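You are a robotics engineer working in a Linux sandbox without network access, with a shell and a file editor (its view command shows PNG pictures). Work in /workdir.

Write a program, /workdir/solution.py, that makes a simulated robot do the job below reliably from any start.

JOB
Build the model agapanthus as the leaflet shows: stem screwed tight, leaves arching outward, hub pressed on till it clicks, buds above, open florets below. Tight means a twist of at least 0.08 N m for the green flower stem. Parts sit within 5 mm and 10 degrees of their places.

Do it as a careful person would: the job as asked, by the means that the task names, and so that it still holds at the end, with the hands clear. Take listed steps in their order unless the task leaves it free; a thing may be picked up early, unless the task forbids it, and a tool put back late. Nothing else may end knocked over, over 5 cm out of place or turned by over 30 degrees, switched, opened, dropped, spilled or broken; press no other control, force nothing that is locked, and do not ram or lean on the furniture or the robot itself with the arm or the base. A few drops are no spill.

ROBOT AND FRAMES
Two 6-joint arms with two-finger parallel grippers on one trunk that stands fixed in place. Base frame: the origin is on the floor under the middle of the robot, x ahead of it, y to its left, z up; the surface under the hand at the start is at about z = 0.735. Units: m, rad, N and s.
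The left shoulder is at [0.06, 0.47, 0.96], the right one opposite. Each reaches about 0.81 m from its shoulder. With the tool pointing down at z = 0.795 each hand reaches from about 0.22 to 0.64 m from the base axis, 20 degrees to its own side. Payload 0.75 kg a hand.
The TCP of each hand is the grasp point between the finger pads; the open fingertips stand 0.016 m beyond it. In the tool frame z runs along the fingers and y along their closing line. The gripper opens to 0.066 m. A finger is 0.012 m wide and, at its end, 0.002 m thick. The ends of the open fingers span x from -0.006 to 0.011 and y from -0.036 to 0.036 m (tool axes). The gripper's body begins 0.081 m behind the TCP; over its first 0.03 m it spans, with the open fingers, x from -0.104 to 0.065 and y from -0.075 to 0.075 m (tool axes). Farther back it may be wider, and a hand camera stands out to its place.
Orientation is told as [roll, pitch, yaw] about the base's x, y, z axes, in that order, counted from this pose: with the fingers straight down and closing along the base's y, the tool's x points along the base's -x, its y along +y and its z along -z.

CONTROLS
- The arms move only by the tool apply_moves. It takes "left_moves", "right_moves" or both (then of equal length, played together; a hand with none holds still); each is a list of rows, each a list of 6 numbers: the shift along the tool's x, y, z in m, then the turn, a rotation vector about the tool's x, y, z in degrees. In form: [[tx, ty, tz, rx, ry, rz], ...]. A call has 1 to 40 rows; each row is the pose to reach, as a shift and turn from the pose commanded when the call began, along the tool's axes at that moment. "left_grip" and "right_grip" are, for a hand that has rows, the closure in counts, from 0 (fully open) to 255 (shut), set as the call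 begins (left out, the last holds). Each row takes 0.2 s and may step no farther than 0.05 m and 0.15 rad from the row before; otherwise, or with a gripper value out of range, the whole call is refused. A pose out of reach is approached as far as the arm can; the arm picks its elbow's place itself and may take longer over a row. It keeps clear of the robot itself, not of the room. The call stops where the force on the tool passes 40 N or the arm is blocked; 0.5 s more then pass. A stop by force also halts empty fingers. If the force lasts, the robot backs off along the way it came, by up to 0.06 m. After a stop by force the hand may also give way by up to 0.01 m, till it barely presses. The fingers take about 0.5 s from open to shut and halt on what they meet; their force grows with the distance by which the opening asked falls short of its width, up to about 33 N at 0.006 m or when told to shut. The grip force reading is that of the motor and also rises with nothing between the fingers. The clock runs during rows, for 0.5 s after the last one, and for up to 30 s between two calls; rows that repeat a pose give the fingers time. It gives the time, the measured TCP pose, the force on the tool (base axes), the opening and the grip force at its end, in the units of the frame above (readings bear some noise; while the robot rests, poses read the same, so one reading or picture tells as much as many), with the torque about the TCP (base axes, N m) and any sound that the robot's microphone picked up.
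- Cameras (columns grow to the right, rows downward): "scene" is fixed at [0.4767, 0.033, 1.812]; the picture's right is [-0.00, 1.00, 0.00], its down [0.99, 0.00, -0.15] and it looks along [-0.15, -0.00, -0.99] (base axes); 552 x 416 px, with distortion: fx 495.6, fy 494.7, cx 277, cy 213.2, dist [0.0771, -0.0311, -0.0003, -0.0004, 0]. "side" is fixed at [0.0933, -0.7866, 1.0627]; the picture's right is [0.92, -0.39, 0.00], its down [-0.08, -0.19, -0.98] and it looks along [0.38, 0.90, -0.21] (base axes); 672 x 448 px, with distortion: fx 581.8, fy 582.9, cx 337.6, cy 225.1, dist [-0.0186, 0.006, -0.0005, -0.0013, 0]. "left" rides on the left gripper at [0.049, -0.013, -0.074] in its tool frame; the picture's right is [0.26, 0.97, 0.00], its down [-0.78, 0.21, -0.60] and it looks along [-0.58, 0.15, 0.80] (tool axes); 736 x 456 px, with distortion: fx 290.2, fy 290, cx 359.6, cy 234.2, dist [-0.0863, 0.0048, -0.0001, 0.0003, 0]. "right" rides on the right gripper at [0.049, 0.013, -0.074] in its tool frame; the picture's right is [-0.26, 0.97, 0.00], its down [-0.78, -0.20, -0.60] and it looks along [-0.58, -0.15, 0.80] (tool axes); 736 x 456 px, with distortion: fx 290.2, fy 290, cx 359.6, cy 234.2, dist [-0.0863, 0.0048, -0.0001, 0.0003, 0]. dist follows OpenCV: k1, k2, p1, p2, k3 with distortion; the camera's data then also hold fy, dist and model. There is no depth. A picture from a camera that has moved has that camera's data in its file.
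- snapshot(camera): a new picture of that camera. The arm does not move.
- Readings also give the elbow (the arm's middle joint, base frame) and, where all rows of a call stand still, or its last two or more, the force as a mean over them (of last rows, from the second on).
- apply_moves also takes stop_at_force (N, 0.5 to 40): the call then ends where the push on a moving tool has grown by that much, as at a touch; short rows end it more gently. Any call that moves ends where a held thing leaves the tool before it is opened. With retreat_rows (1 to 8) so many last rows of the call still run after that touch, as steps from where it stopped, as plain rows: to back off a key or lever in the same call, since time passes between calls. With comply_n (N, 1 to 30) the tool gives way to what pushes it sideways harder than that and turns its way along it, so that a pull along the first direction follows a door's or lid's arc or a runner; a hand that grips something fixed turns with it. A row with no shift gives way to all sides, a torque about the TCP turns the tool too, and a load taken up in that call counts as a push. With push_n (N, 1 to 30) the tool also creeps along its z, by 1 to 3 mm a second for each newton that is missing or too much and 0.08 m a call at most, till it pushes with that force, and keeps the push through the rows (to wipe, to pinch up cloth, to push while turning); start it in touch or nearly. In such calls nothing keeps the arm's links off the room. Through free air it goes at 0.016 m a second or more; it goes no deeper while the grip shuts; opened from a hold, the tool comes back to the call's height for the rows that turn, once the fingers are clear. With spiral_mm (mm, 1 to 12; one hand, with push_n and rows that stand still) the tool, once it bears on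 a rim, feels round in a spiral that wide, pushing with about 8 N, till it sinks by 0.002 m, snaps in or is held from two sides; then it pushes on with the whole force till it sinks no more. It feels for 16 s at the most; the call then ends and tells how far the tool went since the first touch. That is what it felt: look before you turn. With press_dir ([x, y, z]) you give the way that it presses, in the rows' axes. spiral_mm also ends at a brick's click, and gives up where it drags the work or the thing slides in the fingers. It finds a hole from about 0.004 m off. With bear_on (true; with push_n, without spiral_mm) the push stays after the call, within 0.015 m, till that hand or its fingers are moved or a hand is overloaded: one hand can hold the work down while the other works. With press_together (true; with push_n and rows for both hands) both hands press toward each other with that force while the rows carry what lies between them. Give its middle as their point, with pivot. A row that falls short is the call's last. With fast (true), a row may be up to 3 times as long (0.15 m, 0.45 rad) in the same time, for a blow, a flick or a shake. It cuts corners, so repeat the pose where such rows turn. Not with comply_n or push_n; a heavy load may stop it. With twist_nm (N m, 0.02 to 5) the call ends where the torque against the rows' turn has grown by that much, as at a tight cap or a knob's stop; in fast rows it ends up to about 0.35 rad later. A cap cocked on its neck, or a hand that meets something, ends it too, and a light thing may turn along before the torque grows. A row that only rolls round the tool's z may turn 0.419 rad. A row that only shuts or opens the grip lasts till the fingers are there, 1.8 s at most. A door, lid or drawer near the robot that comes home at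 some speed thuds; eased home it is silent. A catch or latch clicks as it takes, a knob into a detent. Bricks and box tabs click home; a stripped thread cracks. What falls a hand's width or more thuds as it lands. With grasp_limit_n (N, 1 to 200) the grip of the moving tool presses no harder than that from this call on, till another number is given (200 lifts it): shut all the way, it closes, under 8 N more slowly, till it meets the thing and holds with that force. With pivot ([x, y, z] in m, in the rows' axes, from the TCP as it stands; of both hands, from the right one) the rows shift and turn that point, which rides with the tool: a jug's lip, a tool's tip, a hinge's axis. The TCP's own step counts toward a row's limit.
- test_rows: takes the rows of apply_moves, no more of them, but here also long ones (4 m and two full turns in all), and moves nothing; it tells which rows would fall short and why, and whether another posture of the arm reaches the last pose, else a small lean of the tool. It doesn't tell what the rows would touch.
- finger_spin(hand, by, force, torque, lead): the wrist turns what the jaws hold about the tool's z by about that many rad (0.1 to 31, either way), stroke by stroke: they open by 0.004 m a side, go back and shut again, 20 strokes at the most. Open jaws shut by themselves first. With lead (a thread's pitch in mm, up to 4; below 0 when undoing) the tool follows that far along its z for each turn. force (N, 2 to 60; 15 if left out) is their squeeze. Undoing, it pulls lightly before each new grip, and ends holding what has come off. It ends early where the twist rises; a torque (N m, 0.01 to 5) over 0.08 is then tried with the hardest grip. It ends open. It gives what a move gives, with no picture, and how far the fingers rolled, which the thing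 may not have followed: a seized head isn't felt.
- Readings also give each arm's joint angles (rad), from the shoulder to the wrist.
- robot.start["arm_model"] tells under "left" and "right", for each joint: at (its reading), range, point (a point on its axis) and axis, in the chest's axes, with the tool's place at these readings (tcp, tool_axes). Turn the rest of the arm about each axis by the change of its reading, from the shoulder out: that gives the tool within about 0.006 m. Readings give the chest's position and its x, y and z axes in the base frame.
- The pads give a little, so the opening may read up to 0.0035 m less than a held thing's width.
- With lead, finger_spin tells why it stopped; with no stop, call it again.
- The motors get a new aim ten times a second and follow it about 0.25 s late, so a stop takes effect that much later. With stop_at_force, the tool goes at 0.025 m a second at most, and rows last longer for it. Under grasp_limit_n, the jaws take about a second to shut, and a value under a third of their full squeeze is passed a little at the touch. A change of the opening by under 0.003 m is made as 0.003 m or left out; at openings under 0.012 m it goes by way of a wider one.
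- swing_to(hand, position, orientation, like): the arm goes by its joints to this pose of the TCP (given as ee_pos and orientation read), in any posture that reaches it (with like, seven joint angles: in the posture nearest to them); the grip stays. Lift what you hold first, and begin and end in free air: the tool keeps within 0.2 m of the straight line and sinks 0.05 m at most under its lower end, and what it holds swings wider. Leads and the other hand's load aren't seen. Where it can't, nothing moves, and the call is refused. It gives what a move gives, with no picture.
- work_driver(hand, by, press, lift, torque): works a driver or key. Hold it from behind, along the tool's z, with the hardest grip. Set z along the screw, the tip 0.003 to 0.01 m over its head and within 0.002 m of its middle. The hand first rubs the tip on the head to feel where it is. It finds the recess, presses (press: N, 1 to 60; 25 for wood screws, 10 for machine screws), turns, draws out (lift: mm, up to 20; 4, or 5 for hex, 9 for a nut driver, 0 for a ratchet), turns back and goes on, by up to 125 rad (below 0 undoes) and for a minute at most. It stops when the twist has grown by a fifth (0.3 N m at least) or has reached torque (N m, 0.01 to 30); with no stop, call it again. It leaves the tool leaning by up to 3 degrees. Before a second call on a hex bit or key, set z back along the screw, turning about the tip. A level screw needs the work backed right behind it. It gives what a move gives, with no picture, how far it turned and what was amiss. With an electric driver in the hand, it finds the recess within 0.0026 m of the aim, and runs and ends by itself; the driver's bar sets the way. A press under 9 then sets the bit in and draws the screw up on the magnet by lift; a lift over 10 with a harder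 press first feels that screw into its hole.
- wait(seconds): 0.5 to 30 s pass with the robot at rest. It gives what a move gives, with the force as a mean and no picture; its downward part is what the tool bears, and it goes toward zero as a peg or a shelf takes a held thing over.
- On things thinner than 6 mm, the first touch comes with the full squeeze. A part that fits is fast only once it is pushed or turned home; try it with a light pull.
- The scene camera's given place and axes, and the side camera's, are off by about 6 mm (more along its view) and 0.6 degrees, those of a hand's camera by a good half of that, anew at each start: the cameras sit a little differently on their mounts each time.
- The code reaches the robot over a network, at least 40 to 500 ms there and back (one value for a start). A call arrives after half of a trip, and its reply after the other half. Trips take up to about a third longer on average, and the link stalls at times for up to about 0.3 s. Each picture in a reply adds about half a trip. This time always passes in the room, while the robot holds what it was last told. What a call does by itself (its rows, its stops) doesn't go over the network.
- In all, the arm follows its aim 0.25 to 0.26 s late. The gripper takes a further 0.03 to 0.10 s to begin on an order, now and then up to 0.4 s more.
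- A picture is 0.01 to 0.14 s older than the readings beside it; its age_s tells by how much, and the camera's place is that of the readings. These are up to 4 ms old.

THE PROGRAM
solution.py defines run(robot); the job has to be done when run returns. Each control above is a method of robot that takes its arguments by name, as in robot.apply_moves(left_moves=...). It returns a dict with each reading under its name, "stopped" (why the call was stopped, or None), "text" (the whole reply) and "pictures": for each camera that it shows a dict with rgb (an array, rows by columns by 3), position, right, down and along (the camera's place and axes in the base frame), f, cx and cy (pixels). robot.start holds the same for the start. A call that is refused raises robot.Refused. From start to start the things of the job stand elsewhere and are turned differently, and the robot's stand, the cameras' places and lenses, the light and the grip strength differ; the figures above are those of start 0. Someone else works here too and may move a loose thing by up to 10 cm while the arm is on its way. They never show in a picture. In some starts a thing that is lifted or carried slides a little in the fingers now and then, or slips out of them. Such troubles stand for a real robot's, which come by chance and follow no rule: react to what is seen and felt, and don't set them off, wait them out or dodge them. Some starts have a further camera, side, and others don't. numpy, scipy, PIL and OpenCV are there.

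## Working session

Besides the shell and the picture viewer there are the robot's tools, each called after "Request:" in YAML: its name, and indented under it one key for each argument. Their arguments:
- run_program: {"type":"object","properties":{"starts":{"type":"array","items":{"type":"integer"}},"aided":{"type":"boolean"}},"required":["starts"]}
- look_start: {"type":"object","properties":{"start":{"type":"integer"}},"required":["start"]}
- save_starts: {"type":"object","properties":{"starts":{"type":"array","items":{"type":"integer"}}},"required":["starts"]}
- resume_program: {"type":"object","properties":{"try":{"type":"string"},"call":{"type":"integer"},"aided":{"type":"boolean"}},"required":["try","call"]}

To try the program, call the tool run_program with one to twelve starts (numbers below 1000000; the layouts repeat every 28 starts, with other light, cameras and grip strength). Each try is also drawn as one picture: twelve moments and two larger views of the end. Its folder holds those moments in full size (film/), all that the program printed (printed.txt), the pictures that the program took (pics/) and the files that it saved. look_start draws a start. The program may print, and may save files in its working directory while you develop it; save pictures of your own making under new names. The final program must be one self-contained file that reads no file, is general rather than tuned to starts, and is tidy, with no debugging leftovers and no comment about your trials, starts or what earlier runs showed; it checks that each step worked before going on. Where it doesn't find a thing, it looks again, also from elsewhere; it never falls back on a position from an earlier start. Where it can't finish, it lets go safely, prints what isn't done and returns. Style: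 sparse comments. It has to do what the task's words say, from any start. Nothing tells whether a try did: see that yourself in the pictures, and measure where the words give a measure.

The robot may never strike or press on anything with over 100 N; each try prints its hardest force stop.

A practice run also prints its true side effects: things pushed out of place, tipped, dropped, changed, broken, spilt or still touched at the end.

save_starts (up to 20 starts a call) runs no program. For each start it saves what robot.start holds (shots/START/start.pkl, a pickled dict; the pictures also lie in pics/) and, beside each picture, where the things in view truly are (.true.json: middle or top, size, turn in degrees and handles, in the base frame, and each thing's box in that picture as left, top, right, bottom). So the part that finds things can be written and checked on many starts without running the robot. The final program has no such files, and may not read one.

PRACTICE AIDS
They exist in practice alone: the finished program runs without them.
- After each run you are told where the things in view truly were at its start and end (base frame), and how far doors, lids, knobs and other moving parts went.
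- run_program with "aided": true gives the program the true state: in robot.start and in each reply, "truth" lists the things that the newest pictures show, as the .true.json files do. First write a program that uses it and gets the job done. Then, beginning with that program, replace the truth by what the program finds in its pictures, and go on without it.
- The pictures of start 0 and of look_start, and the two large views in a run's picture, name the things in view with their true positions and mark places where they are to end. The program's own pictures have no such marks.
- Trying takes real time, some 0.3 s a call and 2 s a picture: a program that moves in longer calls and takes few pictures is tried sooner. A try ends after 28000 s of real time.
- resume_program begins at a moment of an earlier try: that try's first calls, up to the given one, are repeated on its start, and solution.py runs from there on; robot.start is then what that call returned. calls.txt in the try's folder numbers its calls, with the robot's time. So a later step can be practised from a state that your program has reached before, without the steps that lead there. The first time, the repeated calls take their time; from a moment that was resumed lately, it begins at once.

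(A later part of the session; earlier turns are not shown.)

View /workdir/v/sc0.png

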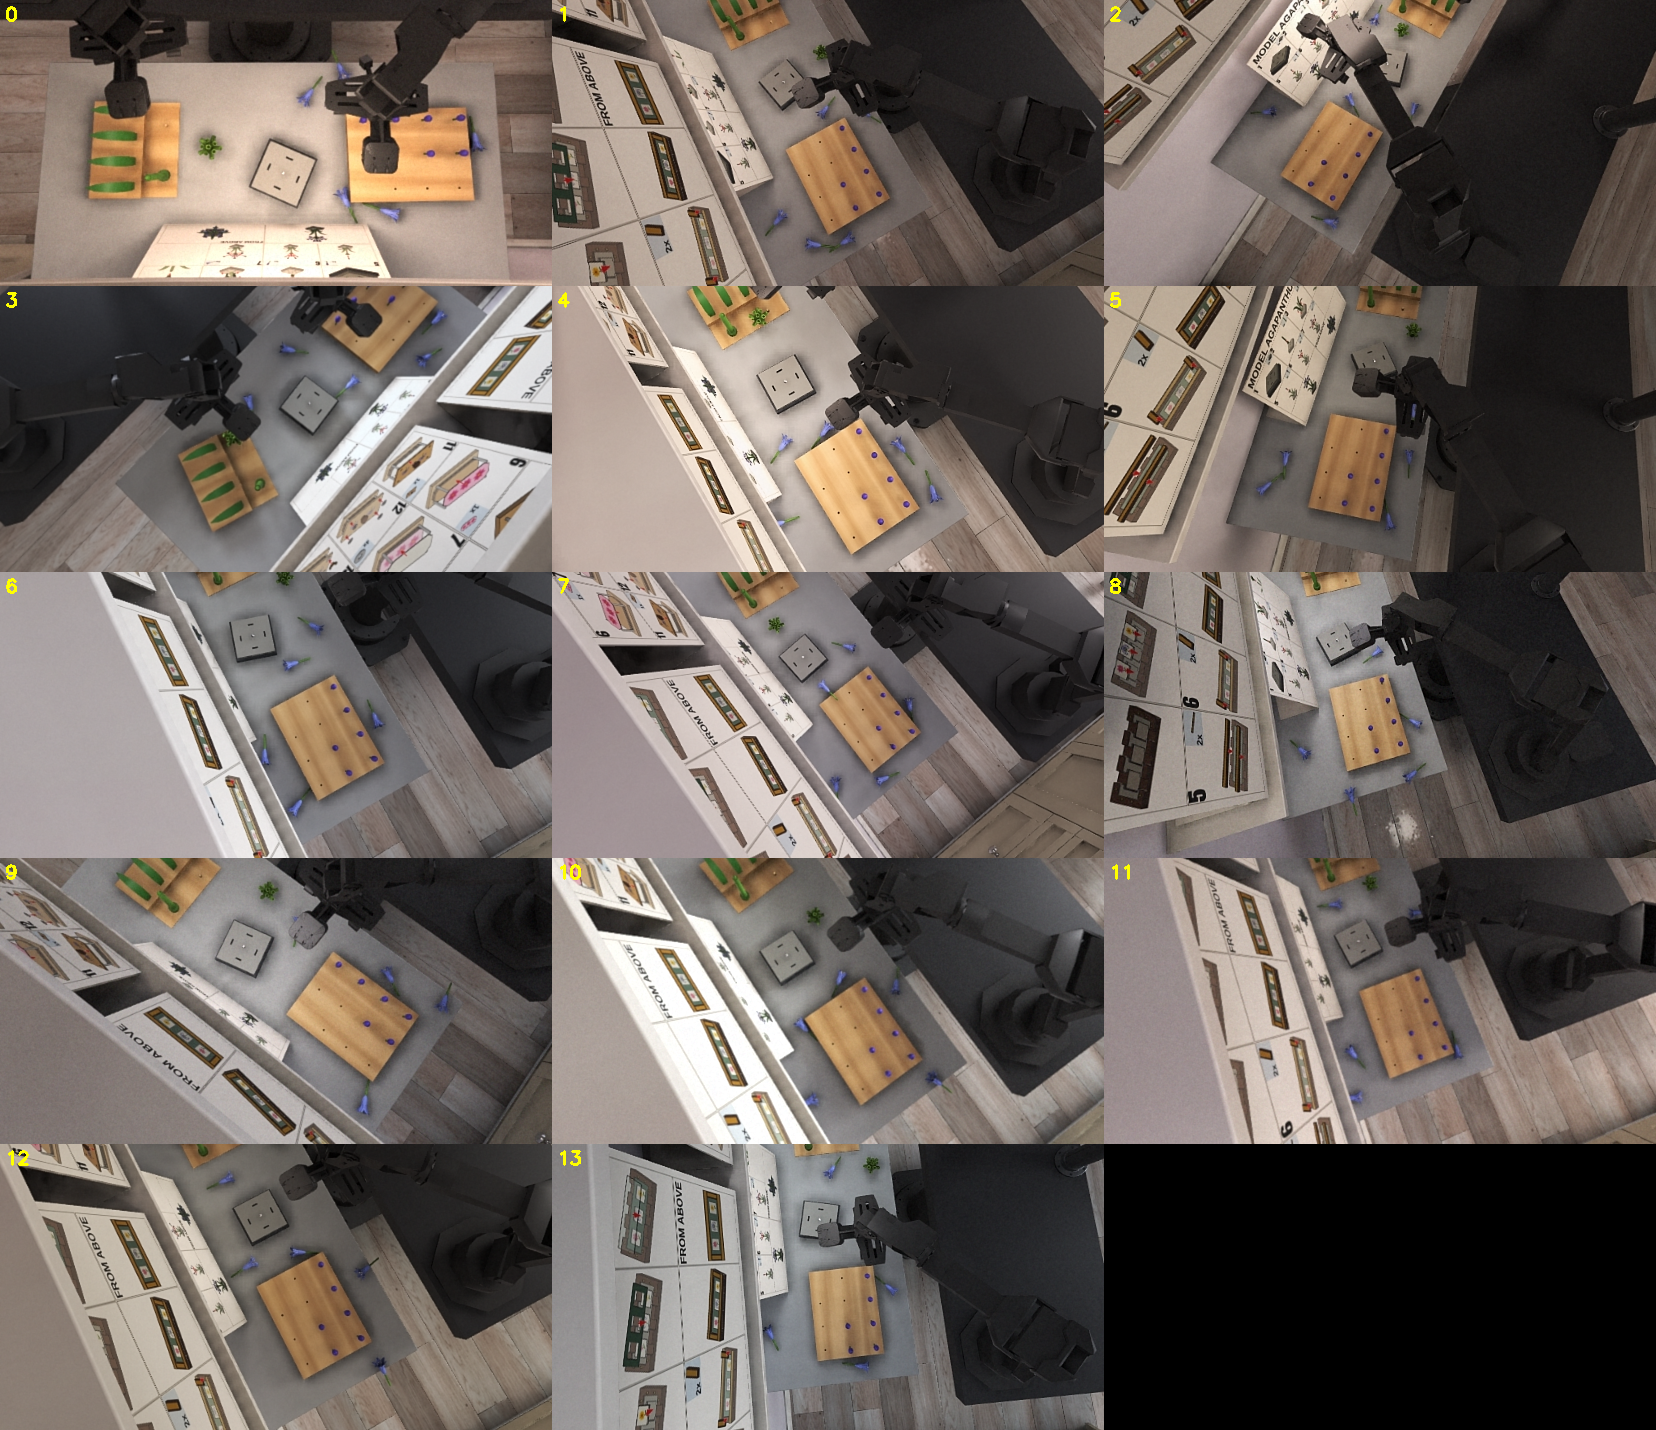

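View /workdir/v/sc1.png

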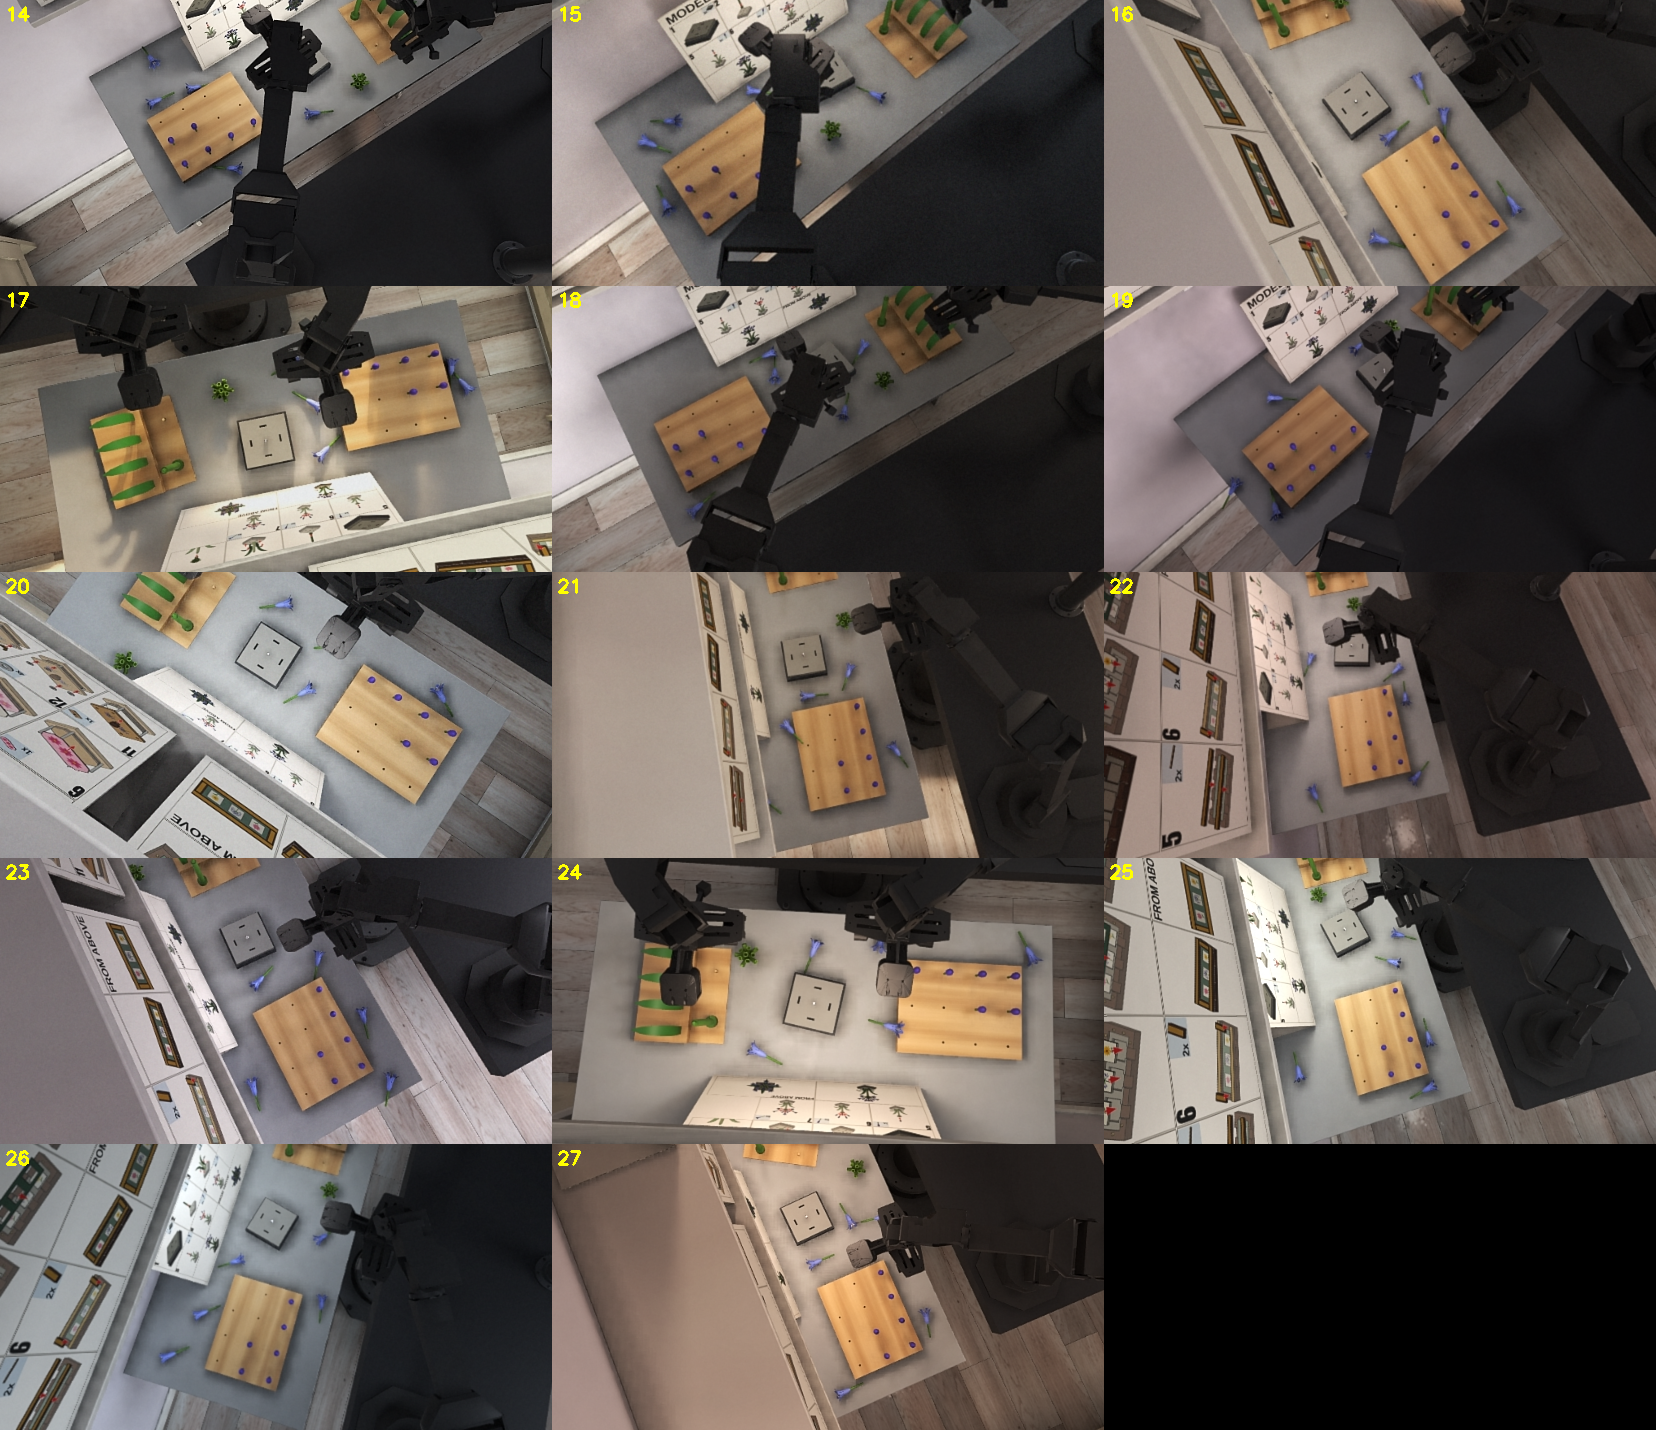

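View /workdir/v/side.png

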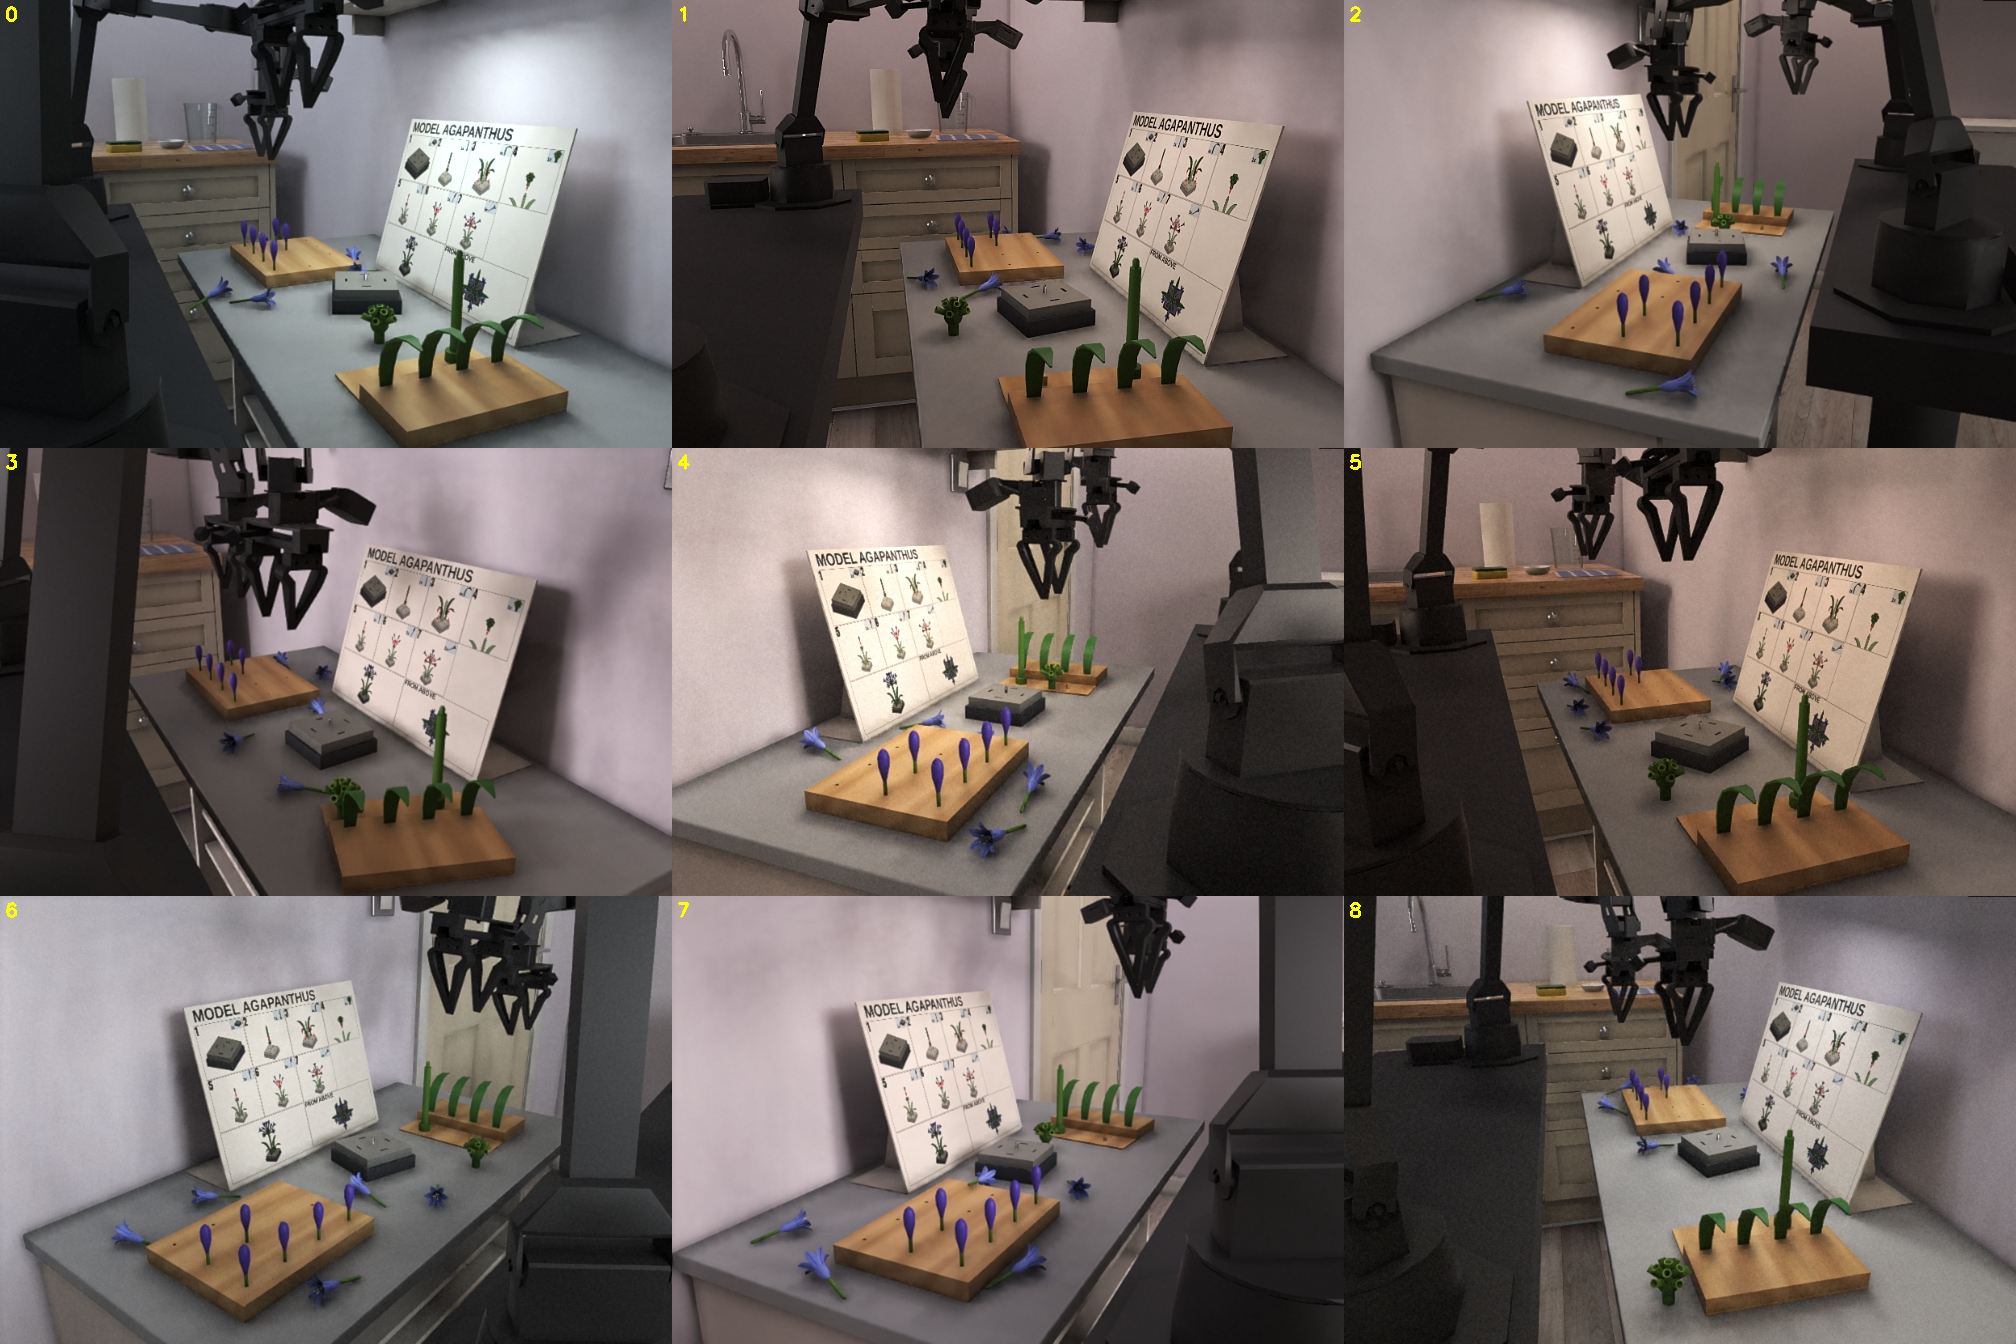

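```bash
cd /workdir; cat > tab.py <<'E'
import json,glob,pickle
for s in range(28):
    T={}
    for f in glob.glob(f'shots/{s}/pics/*.true.json'):
        j=json.load(open(f))
        for k in j:
            if k not in('time_s','things'): print('KEY',k,j[k])
        for t in j['things']:
            T[(t['name'],tuple(t['centre']))]=t
    d=pickle.load(open(f'shots/{s}/start.pkl','rb'))
    print('==',s,list(d['pictures']),d['chest position'],d['left_ee_pos'],d['right_ee_pos'], d['pictures']['left']['f'],d['pictures']['left']['rgb'].shape)
    seen=set()
    o=''
    for (n,c),t in sorted(T.items()):
        if n in('purple bud','strap leaf'):
            if n in seen: continue
            seen.add(n)
        o+=f" {n.split()[-1][:3]}({c[0]:.2f},{c[1]:.2f},{c[2]:.3f} y{t['yaw']:.0f} t{t['tilt']})"
        ex={k:v for k,v in t.items() if k not in('name','centre','size','yaw','tilt','foot_top_z','box')}
        if ex: o+=str(ex)
    print(o)
E
python3 tab.py
```

```text
== 0 ['scene', 'right', 'left', 'side'] [0.0001, -0.0, 0.96] [0.3785, 0.1785, 0.9833] [0.3098, -0.1712, 1.071] 290.2 (456, 736, 3)
 flo(0.26,0.16,0.739 y114 t70) flo(0.32,0.10,0.745 y54 t78) flo(0.41,0.44,0.745 y82 t78) flo(0.57,0.18,0.745 y-66 t78) flo(0.57,0.24,0.745 y173 t78) bud(0.39,0.40,0.778 y-88 t0) pli(0.50,0.04,0.761 y-113 t0) lea(0.38,-0.30,0.786 y-90 t1)
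== 1 ['scene', 'right', 'left', 'side'] [0.0001, 0.0, 0.9601] [0.3383, 0.1049, 1.0424] [0.3082, -0.1739, 1.0719] 290.2 (456, 736, 3)
 flo(0.29,0.16,0.745 y32 t78) flo(0.38,0.07,0.745 y116 t78) flo(0.53,0.41,0.745 y-85 t78) flo(0.58,0.39,0.745 y53 t78) flo(0.66,0.28,0.745 y-68 t78) bud(0.38,0.15,0.778 y-90 t0) pli(0.46,-0.05,0.761 y-78 t0) lea(0.38,-0.34,0.786 y-92 t1)
== 2 ['scene', 'right', 'left', 'side'] [-0.0001, -0.0001, 0.9601] [0.4411, 0.2473, 0.9821] [0.2871, -0.0411, 1.0478] 290.2 (456, 736, 3)
 flo(0.26,0.23,0.745 y12 t78) flo(0.33,0.61,0.745 y-61 t78) flo(0.42,0.30,0.745 y59 t78) flo(0.52,-0.01,0.745 y-170 t78) flo(0.65,0.45,0.745 y-58 t78) bud(0.33,0.35,0.778 y-90 t0) pli(0.40,0.14,0.761 y-73 t0) lea(0.33,-0.15,0.786 y-90 t1)
== 3 ['scene', 'right', 'left', 'side'] [0.0, 0.0001, 0.9601] [0.3817, 0.171, 0.9968] [0.3406, -0.0976, 1.0158] 290.2 (456, 736, 3)
 flo(0.36,0.13,0.745 y-55 t78) flo(0.39,-0.06,0.745 y-120 t78) flo(0.53,0.14,0.745 y172 t78) flo(0.58,0.43,0.745 y-179 t78) flo(0.64,0.36,0.745 y-17 t78) bud(0.39,0.45,0.778 y-89 t0) pli(0.49,0.04,0.761 y-86 t0) lea(0.37,-0.22,0.786 y-110 t1)
== 4 ['scene', 'right', 'left', 'side'] [-0.0001, 0.0, 0.9599] [0.3302, 0.1287, 0.9867] [0.3206, -0.1501, 1.0497] 290.2 (456, 736, 3)
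 flo(0.30,0.35,0.745 y160 t78) flo(0.31,0.25,0.745 y6 t78) flo(0.46,0.11,0.745 y-74 t78) flo(0.56,0.08,0.745 y-67 t78) flo(0.64,0.23,0.745 y75 t78) bud(0.38,0.15,0.778 y-90 t0) pli(0.46,-0.05,0.761 y-93 t0) lea(0.38,-0.33,0.786 y-90 t1)
== 5 ['scene', 'right', 'left', 'side'] [0.0001, -0.0001, 0.96] [0.3281, 0.1348, 1.0398] [0.3473, -0.2326, 1.0609] 290.2 (456, 736, 3)
 flo(0.30,0.22,0.745 y9 t78) flo(0.31,0.09,0.745 y19 t78) flo(0.34,0.35,0.745 y-154 t78) flo(0.64,0.29,0.745 y6 t78) flo(0.66,0.33,0.745 y140 t78) bud(0.38,0.15,0.778 y-90 t0) pli(0.45,-0.05,0.761 y-56 t0) lea(0.38,-0.35,0.786 y-90 t1)
== 6 ['scene', 'right', 'left', 'side'] [0.0, 0.0001, 0.9601] [0.3196, 0.1535, 1.0689] [0.3822, -0.1685, 0.9828] 290.2 (456, 736, 3)
 flo(0.36,0.36,0.745 y170 t78) flo(0.39,0.07,0.745 y-153 t78) flo(0.47,0.15,0.745 y81 t78) flo(0.63,0.46,0.745 y111 t78) flo(0.65,0.31,0.745 y153 t78) bud(0.43,0.25,0.778 y-90 t0) pli(0.55,0.04,0.761 y-107 t0) lea(0.42,-0.25,0.786 y-90 t1)
== 7 ['scene', 'right', 'left', 'side'] [-0.0001, 0.0002, 0.9599] [0.2717, 0.1023, 1.0796] [0.3203, -0.1502, 1.0481] 290.2 (456, 736, 3)
 flo(0.34,0.31,0.745 y-29 t78) flo(0.37,0.03,0.745 y-141 t78) flo(0.50,0.11,0.760 y5 t102) flo(0.51,0.42,0.745 y70 t78) flo(0.66,0.36,0.745 y-31 t78) bud(0.38,0.15,0.778 y-90 t0) pli(0.50,-0.02,0.761 y-86 t0) lea(0.38,-0.34,0.786 y-96 t1)
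== 8 ['scene', 'right', 'left', 'side'] [-0.0001, 0.0, 0.9601] [0.3288, 0.1325, 0.988] [0.3689, -0.196, 1.0122] 290.2 (456, 736, 3)
 flo(0.33,0.28,0.745 y-135 t78) flo(0.35,0.43,0.745 y108 t78) flo(0.39,0.05,0.745 y-68 t78) flo(0.55,0.46,0.737 y7 t67) flo(0.67,0.27,0.745 y-143 t78) bud(0.38,0.15,0.778 y-90 t0) pli(0.48,-0.02,0.761 y-76 t0) lea(0.38,-0.35,0.786 y-90 t1)
== 9 ['scene', 'right', 'left', 'side'] [-0.0001, -0.0002, 0.96] [0.3324, 0.1235, 1.0257] [0.3135, -0.1646, 1.0469] 290.2 (456, 736, 3)
 flo(0.27,0.46,0.741 y93 t73) flo(0.33,0.33,0.745 y-26 t78) flo(0.37,0.07,0.745 y-62 t78) flo(0.58,0.43,0.745 y111 t78) flo(0.70,0.33,0.745 y-36 t78) bud(0.38,0.20,0.778 y-90 t0) pli(0.48,-0.00,0.761 y-77 t0) lea(0.38,-0.30,0.786 y-90 t1)
== 10 ['scene', 'right', 'left', 'side'] [0.0001, 0.0001, 0.96] [0.2643, 0.1196, 1.0676] [0.3223, -0.1479, 1.0402] 290.2 (456, 736, 3)
 flo(0.23,0.23,0.745 y-7 t78) flo(0.30,0.50,0.737 y76 t67) flo(0.37,0.15,0.745 y-59 t78) flo(0.51,0.20,0.745 y15 t78) flo(0.61,0.34,0.745 y-99 t78) bud(0.33,0.20,0.778 y-90 t0) pli(0.44,0.01,0.761 y-91 t0) lea(0.33,-0.31,0.786 y-84 t1)
== 11 ['scene', 'right', 'left', 'side'] [0.0, -0.0001, 0.9599] [0.3393, 0.2946, 1.0464] [0.3522, -0.033, 0.9576] 290.2 (456, 736, 3)
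 flo(0.28,0.16,0.743 y86 t76) flo(0.34,0.56,0.745 y168 t78) flo(0.54,0.04,0.745 y-108 t78) flo(0.61,0.50,0.745 y19 t78) flo(0.67,0.58,0.745 y-106 t78) bud(0.38,0.35,0.778 y-90 t0) pli(0.50,0.19,0.761 y-82 t0) lea(0.38,-0.13,0.786 y-89 t1)
== 12 ['scene', 'right', 'left', 'side'] [0.0001, -0.0, 0.9598] [0.31, 0.1716, 1.0618] [0.2747, -0.093, 1.0663] 290.2 (456, 736, 3)
 flo(0.26,0.36,0.739 y95 t70) flo(0.36,0.61,0.736 y-17 t65) flo(0.39,0.26,0.745 y59 t78) flo(0.51,-0.01,0.745 y-95 t78) flo(0.56,0.22,0.745 y-85 t78) bud(0.38,0.30,0.778 y-90 t0) pli(0.45,0.12,0.761 y-90 t0) lea(0.38,-0.20,0.786 y-90 t1)
== 13 ['scene', 'right', 'left', 'side'] [0.0001, 0.0, 0.96] [0.3896, 0.151, 0.9591] [0.3204, -0.1508, 1.016] 290.2 (456, 736, 3)
 flo(0.32,0.28,0.745 y-136 t78) flo(0.35,0.14,0.745 y-41 t78) flo(0.43,-0.09,0.745 y141 t78) flo(0.44,0.50,0.745 y-101 t78) flo(0.67,0.40,0.745 y19 t78) bud(0.38,0.25,0.778 y-90 t0) pli(0.50,0.08,0.761 y-104 t0) lea(0.38,-0.25,0.786 y-90 t1)
== 14 ['scene', 'right', 'left', 'side'] [-0.0001, -0.0, 0.9602] [0.3462, 0.2348, 1.0745] [0.2781, -0.08, 0.9597] 290.2 (456, 736, 3)
 flo(0.32,0.14,0.745 y158 t78) flo(0.33,0.42,0.745 y-39 t78) flo(0.56,0.36,0.745 y177 t78) flo(0.58,0.47,0.745 y180 t78) flo(0.71,0.43,0.745 y-87 t78) bud(0.38,0.30,0.778 y-90 t0) pli(0.47,0.10,0.761 y-84 t0) lea(0.37,-0.20,0.786 y-92 t1)
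== 15 ['scene', 'right', 'left', 'side'] [-0.0001, 0.0, 0.96] [0.3522, 0.2254, 1.0039] [0.2729, -0.0992, 1.0752] 290.2 (456, 736, 3)
 flo(0.34,0.04,0.745 y-69 t78) flo(0.44,0.56,0.745 y-93 t78) flo(0.51,0.24,0.745 y-79 t78) flo(0.55,0.51,0.745 y119 t78) flo(0.59,0.47,0.745 y-42 t78) bud(0.33,0.30,0.778 y-90 t0) pli(0.45,0.09,0.761 y-98 t0) lea(0.33,-0.20,0.786 y-90 t1)
== 16 ['scene', 'right', 'left', 'side'] [0.0002, 0.0001, 0.9599] [0.3222, 0.1475, 1.0284] [0.3719, -0.1905, 1.0277] 290.2 (456, 736, 3)
 flo(0.36,0.38,0.745 y174 t78) flo(0.38,0.09,0.745 y-8 t78) flo(0.39,0.18,0.745 y-34 t78) flo(0.48,0.14,0.745 y97 t78) flo(0.62,0.32,0.745 y43 t78) bud(0.43,0.20,0.778 y-90 t0) pli(0.52,0.04,0.761 y-86 t0) lea(0.42,-0.27,0.786 y-101 t1)
== 17 ['scene', 'right', 'left', 'side'] [-0.0, 0.0001, 0.9602] [0.3746, 0.1859, 1.0101] [0.2802, -0.0743, 1.087] 290.2 (456, 736, 3)
 flo(0.33,0.13,0.745 y-162 t78) flo(0.42,0.16,0.745 y137 t78) flo(0.43,0.49,0.745 y-103 t78) flo(0.44,0.51,0.745 y115 t78) flo(0.53,0.19,0.745 y31 t78) bud(0.38,0.25,0.778 y-90 t0) pli(0.48,0.05,0.761 y-91 t0) lea(0.38,-0.25,0.786 y-83 t1)
== 18 ['scene', 'right', 'left', 'side'] [0.0001, 0.0, 0.96] [0.3217, 0.1475, 1.0029] [0.309, -0.1733, 1.0589] 290.2 (456, 736, 3)
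 flo(0.32,0.46,0.745 y-164 t78) flo(0.35,0.04,0.745 y-133 t78) flo(0.46,-0.06,0.745 y28 t78) flo(0.53,0.15,0.745 y-117 t78) flo(0.58,0.16,0.745 y-12 t78) bud(0.38,0.25,0.778 y-90 t0) pli(0.46,0.04,0.761 y-81 t0) lea(0.38,-0.25,0.786 y-90 t1)
== 19 ['scene', 'right', 'left', 'side'] [0.0, 0.0001, 0.96] [0.2792, 0.0772, 1.0506] [0.3109, -0.17, 1.0496] 290.2 (456, 736, 3)
 flo(0.33,0.13,0.745 y-159 t78) flo(0.40,0.40,0.745 y-112 t78) flo(0.49,0.46,0.737 y10 t67) flo(0.56,-0.05,0.745 y-173 t78) flo(0.59,0.22,0.745 y134 t78) bud(0.38,0.15,0.778 y-90 t0) pli(0.45,-0.02,0.761 y-96 t0) lea(0.38,-0.35,0.786 y-90 t1)
== 20 ['scene', 'right', 'left', 'side'] [-0.0, -0.0, 0.9601] [0.3209, 0.15, 1.0442] [0.3333, -0.1188, 0.9848] 290.2 (456, 736, 3)
 flo(0.33,0.42,0.745 y-25 t78) flo(0.35,-0.01,0.745 y-137 t78) flo(0.36,0.14,0.745 y-146 t78) flo(0.49,0.14,0.745 y-118 t78) flo(0.70,0.40,0.745 y-26 t78) bud(0.38,0.25,0.778 y-90 t0) pli(0.46,0.04,0.761 y-88 t0) lea(0.37,-0.24,0.786 y-89 t1)
== 21 ['scene', 'right', 'left', 'side'] [-0.0003, -0.0001, 0.9601] [0.2808, 0.0738, 1.0867] [0.3716, -0.1923, 1.0198] 290.2 (456, 736, 3)
 flo(0.30,0.29,0.745 y25 t78) flo(0.38,0.06,0.745 y-31 t78) flo(0.48,0.09,0.745 y86 t78) flo(0.55,0.18,0.760 y34 t103) flo(0.64,0.34,0.745 y39 t78) bud(0.38,0.15,0.778 y-90 t0) pli(0.48,-0.02,0.761 y-92 t0) lea(0.37,-0.35,0.786 y-88 t1)
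== 22 ['scene', 'right', 'left', 'side'] [0.0001, -0.0001, 0.9599] [0.3259, 0.1384, 1.0266] [0.3123, -0.1664, 1.0475] 290.2 (456, 736, 3)
 flo(0.27,0.20,0.745 y172 t78) flo(0.28,0.43,0.745 y125 t78) flo(0.29,0.14,0.745 y-59 t78) flo(0.54,0.06,0.745 y-33 t78) flo(0.57,0.44,0.745 y15 t78) bud(0.33,0.20,0.778 y-90 t0) pli(0.40,0.04,0.761 y-103 t0) lea(0.33,-0.30,0.786 y-90 t1)
== 23 ['scene', 'right', 'left', 'side'] [0.0001, 0.0001, 0.9601] [0.3788, 0.1786, 1.0061] [0.3228, -0.1455, 1.0292] 290.2 (456, 736, 3)
 flo(0.37,0.37,0.745 y-15 t78) flo(0.40,0.53,0.743 y-42 t76) flo(0.40,0.20,0.745 y-35 t78) flo(0.53,0.15,0.745 y110 t78) flo(0.68,0.40,0.745 y-12 t78) bud(0.43,0.25,0.778 y-90 t0) pli(0.52,0.06,0.761 y-93 t0) lea(0.42,-0.23,0.786 y-92 t1)
== 24 ['scene', 'right', 'left', 'side'] [-0.0002, -0.0001, 0.9599] [0.3438, 0.0832, 0.9979] [0.3572, -0.2178, 1.012] 290.2 (456, 736, 3)
 flo(0.30,0.09,0.745 y75 t78) flo(0.31,0.39,0.745 y112 t78) flo(0.36,-0.06,0.745 y-112 t78) flo(0.49,0.10,0.756 y174 t58) flo(0.57,-0.14,0.745 y-25 t78) bud(0.38,0.15,0.778 y-90 t0) pli(0.46,-0.05,0.761 y-100 t0) lea(0.38,-0.35,0.786 y-90 t1)
== 25 ['scene', 'right', 'left', 'side'] [-0.0001, 0.0001, 0.9599] [0.3359, 0.1119, 1.0291] [0.373, -0.1886, 1.0122] 290.2 (456, 736, 3)
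 flo(0.30,0.10,0.745 y61 t78) flo(0.33,0.38,0.745 y175 t78) flo(0.37,0.15,0.745 y-124 t78) flo(0.38,0.51,0.745 y-78 t78) flo(0.68,0.36,0.745 y-176 t78) bud(0.38,0.25,0.778 y-90 t0) pli(0.47,0.04,0.761 y-77 t0) lea(0.38,-0.25,0.786 y-90 t1)
== 26 ['scene', 'right', 'left', 'side'] [0.0002, 0.0, 0.9603] [0.2664, 0.1158, 1.0777] [0.377, -0.1797, 0.9943] 290.2 (456, 736, 3)
 flo(0.30,0.25,0.745 y11 t78) flo(0.34,0.04,0.745 y139 t78) flo(0.57,0.20,0.745 y-56 t78) flo(0.59,0.34,0.745 y130 t78) flo(0.63,0.46,0.745 y128 t78) bud(0.38,0.25,0.778 y-90 t0) pli(0.49,0.06,0.761 y-104 t0) lea(0.38,-0.25,0.786 y-90 t1)
== 27 ['scene', 'right', 'left', 'side'] [-0.0001, -0.0002, 0.96] [0.3436, 0.3062, 1.0071] [0.3517, -0.0401, 1.0111] 290.2 (456, 736, 3)
 flo(0.32,0.52,0.745 y-11 t78) flo(0.33,0.21,0.745 y-101 t78) flo(0.40,0.17,0.745 y-175 t78) flo(0.50,0.26,0.745 y90 t78) flo(0.57,0.59,0.745 y89 t78) bud(0.38,0.35,0.778 y-90 t0) pli(0.50,0.14,0.761 y-88 t0) lea(0.38,-0.10,0.786 y-121 t1)
```

```bash
cd /workdir; cat > base.py <<'E'
import pickle
import numpy as np
import cv2
from scipy.spatial.transform import Rotation as Rot

DOWN = np.diag([-1.0, 1.0, -1.0])
def rot(v): return Rot.from_rotvec(v).as_matrix()
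def rvec(R): return Rot.from_matrix(R).as_rotvec()
def unit(v):
    v = np.asarray(v, float); return v / np.linalg.norm(v)
def pose(R, p):
    T = np.eye(4); T[:3, :3] = R; T[:3, 3] = p; return T
def inv(T): return pose(T[:3, :3].T, -T[:3, :3].T @ T[:3, 3])
def rpy(r, p, y): return Rot.from_euler('xyz', [r, p, y], degrees=True).as_matrix() @ DOWN
def read(r, h): return pose(Rot.from_euler('xyz', r[h + '_orientation']).as_matrix() @ DOWN, r[h + '_ee_pos'])
def campose(p): return pose(np.array([p['right'], p['down'], p['along']]).T, p['position'])

class Bot:
    def __init__(s, robot):
        s.robot = robot; s.r = robot.start; s.log = []
        s.cmd = {h: read(s.r, h) for h in ('left', 'right')}
        s.note('start', s.r)
    def note(s, tag, r):
        d = {k: v for k, v in r.items() if k != 'pictures'}
        d['tag'] = tag; d['cmd'] = {h: T.copy() for h, T in s.cmd.items()}
        d['pictures'] = {c: dict(p) for c, p in (r.get('pictures') or {}).items()}
        s.log.append(d)
        if 'left_ee_pos' in r: s.r = r
        return r
    def save(s): pickle.dump(s.log, open('log.pkl', 'wb'))
    def move(s, h, T, step=0.03, turn=0.12, hold=0, **kw):
        while True:
            D = inv(s.cmd[h]) @ T
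            v = rvec(D[:3, :3]); t = D[:3, 3]
            n = max(1, int(np.ceil(max(np.linalg.norm(t) / step, np.linalg.norm(v) / turn))))
            m = min(n, 40 - hold)
            rows = [list(t * k / n) + list(np.degrees(v) * k / n) for k in range(1, m + 1)]
            rows += [rows[-1]] * hold
            r = s.robot.apply_moves(**{h + '_moves': rows}, **kw)
            s.cmd[h] = s.cmd[h] @ pose(rot(v * m / n), t * m / n)
            s.note('move', r)
            if r['stopped']: print('STOP', r['stopped'])
            if m == n or r['stopped']: return r
    def snap(s, c, tag=''):
        return s.note('snap ' + tag, s.robot.snapshot(camera=c))
E
cat base.py > solution.py; cat >> solution.py <<'E'
def run(robot):
    b = Bot(robot)
    try:
        print([a for a in dir(robot) if not a.startswith('_')])
        print(robot.start.get('truth'))
        r = b.move('left', pose(rpy(0, -35, -15), [0.5, 0.1, 1.0]))
        print(r['text'], list(r), list(r['pictures']))
        r = b.snap('left'); print(r['text'], list(r))
        for y, z in [(0.13, 0.95), (0.02, 0.95), (-0.07, 0.95), (-0.05, 0.87), (0.04, 0.87), (0.13, 0.87), (0.12, 0.82), (-0.05, 0.82)]:
            r = b.move('left', pose(rpy(0, -35, -15), [0.63 - (0.95 - z) * 0.4, y, z]))
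            print(r['left_ee_pos'], r['left_orientation'], r['left_force'], r['t'])
            b.snap('left')
        b.move('left', pose(rpy(0, 0, 0), [0.4, 0.25, 1.0]))
        for p, o in [((0.42, -0.11, 0.87), (0, 0, 0)), ((0.40, -0.11, 0.83), (0, 0, 0)), ((0.44, -0.11, 0.84), (0, 30, 0)), ((0.36, -0.11, 0.79), (0, -30, 0)),((0.38, -0.11, 0.95), (0, -30, 0)),
                     ((0.45, -0.21, 0.92), (0, -30, 0)), ((0.49, -0.21, 0.94), (0, 0, 0)), ((0.47, 0.03, 0.9), (0, 0, 0)), ((0.48, 0.04, 0.83), (0, 0, 0))]:
            r = b.move('right', pose(rpy(*o), p))
            print(r['right_ee_pos'], r['right_orientation'], r['right_force'], r['t'])
            r = b.snap('right')
        print(r.get('truth'))
    finally:
        b.save()
E
```

```text
(no output)
```

Request:
run_program:
  starts: [0]
  aided: true

```text
start 0: the program ran to its end; ended at 33 s after 37 calls; force stops 0; side effects: none; picture: runs/003_start0/film.png
truly, at the start (base frame, m): stone plinth middle [0.5, 0.041, 0.761], turned -113.0 degrees; strap leaf middle [0.375, -0.302, 0.786], turned -90.0 degrees; strap leaf middle [0.425, -0.302, 0.786], turned -90.0 degrees; strap leaf middle [0.475, -0.302, 0.786], turned -90.0 degrees; strap leaf middle [0.525, -0.302, 0.786], turned -90.0 degrees; purple bud middle [0.388, 0.398, 0.778], turned -88.0 degrees; purple bud middle [0.389, 0.333, 0.778], turned -88.0 degrees; purple bud middle [0.391, 0.268, 0.778], turned -88.0 degrees; purple bud middle [0.393, 0.203, 0.778], turned -88.0 degrees; purple bud middle [0.458, 0.4, 0.778], turned -88.0 degrees; purple bud middle [0.459, 0.335, 0.778], turned -88.0 degrees; open blue floret middle [0.321, 0.105, 0.745], turned 54.0 degrees; open blue floret middle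 [0.264, 0.162, 0.739], turned 114.0 degrees; open blue floret middle [0.414, 0.444, 0.745], turned 82.0 degrees; open blue floret middle [0.569, 0.178, 0.745], turned -66.0 degrees; open blue floret middle [0.573, 0.242, 0.745], turned 173.0 degrees
truly, at the end (base frame, m): stone plinth middle [0.5, 0.041, 0.761], turned -113.0 degrees; strap leaf middle [0.375, -0.302, 0.786], turned -90.0 degrees; strap leaf middle [0.425, -0.302, 0.786], turned -90.0 degrees; strap leaf middle [0.475, -0.302, 0.786], turned -90.0 degrees; strap leaf middle [0.525, -0.302, 0.786], turned -90.0 degrees; purple bud middle [0.388, 0.398, 0.778], turned -88.0 degrees; purple bud middle [0.389, 0.333, 0.778], turned -88.0 degrees; purple bud middle [0.391, 0.268, 0.778], turned -88.0 degrees; purple bud middle [0.393, 0.203, 0.778], turned -88.0 degrees; purple bud middle [0.458, 0.4, 0.778], turned -88.0 degrees; purple bud middle [0.459, 0.335, 0.778], turned -88.0 degrees; open blue floret middle [0.321, 0.105, 0.745], turned 54.0 degrees; open blue floret middle [0.264, 0.162, 0.739], turned 114.0 degrees; open blue floret middle [0.414, 0.444, 0.745], turned 82.0 degrees; open blue floret middle [0.569, 0.178, 0.745], turned -66.0 degrees; open blue floret middle [0.573, 0.242, 0.745], turned 173.0 degrees
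 -0.006, 0.003] [-5.4, -2.9, -1.3] 29.2
[0.4778, -0.0602, 0.9174] [0.005, 0.002, 0.005] [-1.6, -1.5, 1.4] 31.2
[0.4874, -0.0488, 0.8469] [0.005, 0.002, 0.003] [-1.5, -1.6, 0.5] 32.7
[{'name': 'stone plinth', 'centre': [0.5, 0.041, 0.761], 'size': [0.11, 0.11, 0.052], 'yaw': -113.0, 'tilt': 0, 'foot_top_z': [0.735, 0.787]}, {'name': 'strap leaf', 'centre': [0.375, -0.302, 0.786], 'size': [0.072, 0.02, 0.095], 'yaw': -90.0, 'tilt': 1, 'foot_top_z': [0.738, 0.834]}, {'name': 'strap leaf', 'centre': [0.425, -0.302, 0.786], 'size': [0.072, 0.02, 0.095], 'yaw': -90.0, 'tilt': 1, 'foot_top_z': [0.738, 0.834]}, {'name': 'strap leaf', 'centre': [0.475, -0.302, 0.786], 'size': [0.072, 0.02, 0.095], 'yaw': -90.0, 'tilt': 1, 'foot_top_z': [0.738, 0.834]}, {'name': 'strap leaf', 'centre': [0.525, -0.302, 0.786], 'size': [0.072, 0.02, 0.095], 'yaw': -90.0, 'tilt': 1, 'foot_top_z': [0.738, 0.834]}, {'name': 'purple bud', 'centre': [0.388, 0.398, 0.778], 'size': [0.014, 0.013, 0.078], 'yaw': -88.0, 'tilt': 0, 'foot_top_z': [0.739, 0.816]}, {'name': 'purple bud', 'centre': [0.389, 0.333, 0.778], 'size': [0.014, 0.013, 0.078], 'yaw': -88.0, 'tilt': 0, 'foot_top_z': [0.739, 0.816]}, {'name': 'purple bud', 'centre': [0.391, 0.268, 0.778], 'size': [0.014, 0.013, 0.078], 'yaw': -88.0, 'tilt': 0, 'foot_top_z': [0.739, 0.816]}, {'name': 'purple bud', 'centre': [0.393, 0.203, 0.778], 'size': [0.014, 0.013, 0.078], 'yaw': -88.0, 'tilt': 0, 'foot_top_z': [0.739, 0.816]}, {'name': 'purple bud', 'centre': [0.458, 0.4, 0.778], 'size': [0.014, 0.013, 0.078], 'yaw': -88.0, 'tilt': 0, 'foot_top_z': [0.739, 0.816]}, {'name': 'purple bud', 'centre': [0.459, 0.335, 0.778], 'size': [0.014, 0.013, 0.078], 'yaw': -88.0, 'tilt': 0, 'foot_top_z': [0.739, 0.816]}, {'name': 'open blue floret', 'centre': [0.321, 0.105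, 0.745], 'size': [0.036, 0.036, 0.076], 'yaw': 54.0, 'tilt': 78, 'foot_top_z': [0.719, 0.77]}, {'name': 'open blue floret', 'centre': [0.264, 0.162, 0.739], 'size': [0.036, 0.036, 0.076], 'yaw': 114.0, 'tilt': 70, 'foot_top_z': [0.705, 0.773]}, {'name': 'open blue floret', 'centre': [0.414, 0.444, 0.745], 'size': [0.036, 0.036, 0.076], 'yaw': 82.0, 'tilt': 78, 'foot_top_z': [0.712, 0.777]}, {'name': 'open blue floret', 'centre': [0.569, 0.178, 0.745], 'size': [0.036, 0.036, 0.076], 'yaw': -66.0, 'tilt': 78, 'foot_top_z': [0.715, 0.774]}, {'name': 'open blue floret', 'centre': [0.573, 0.242, 0.745], 'size': [0.036, 0.036, 0.076], 'yaw': 173.0, 'tilt': 78, 'foot_top_z': [0.712, 0.777]}]
```

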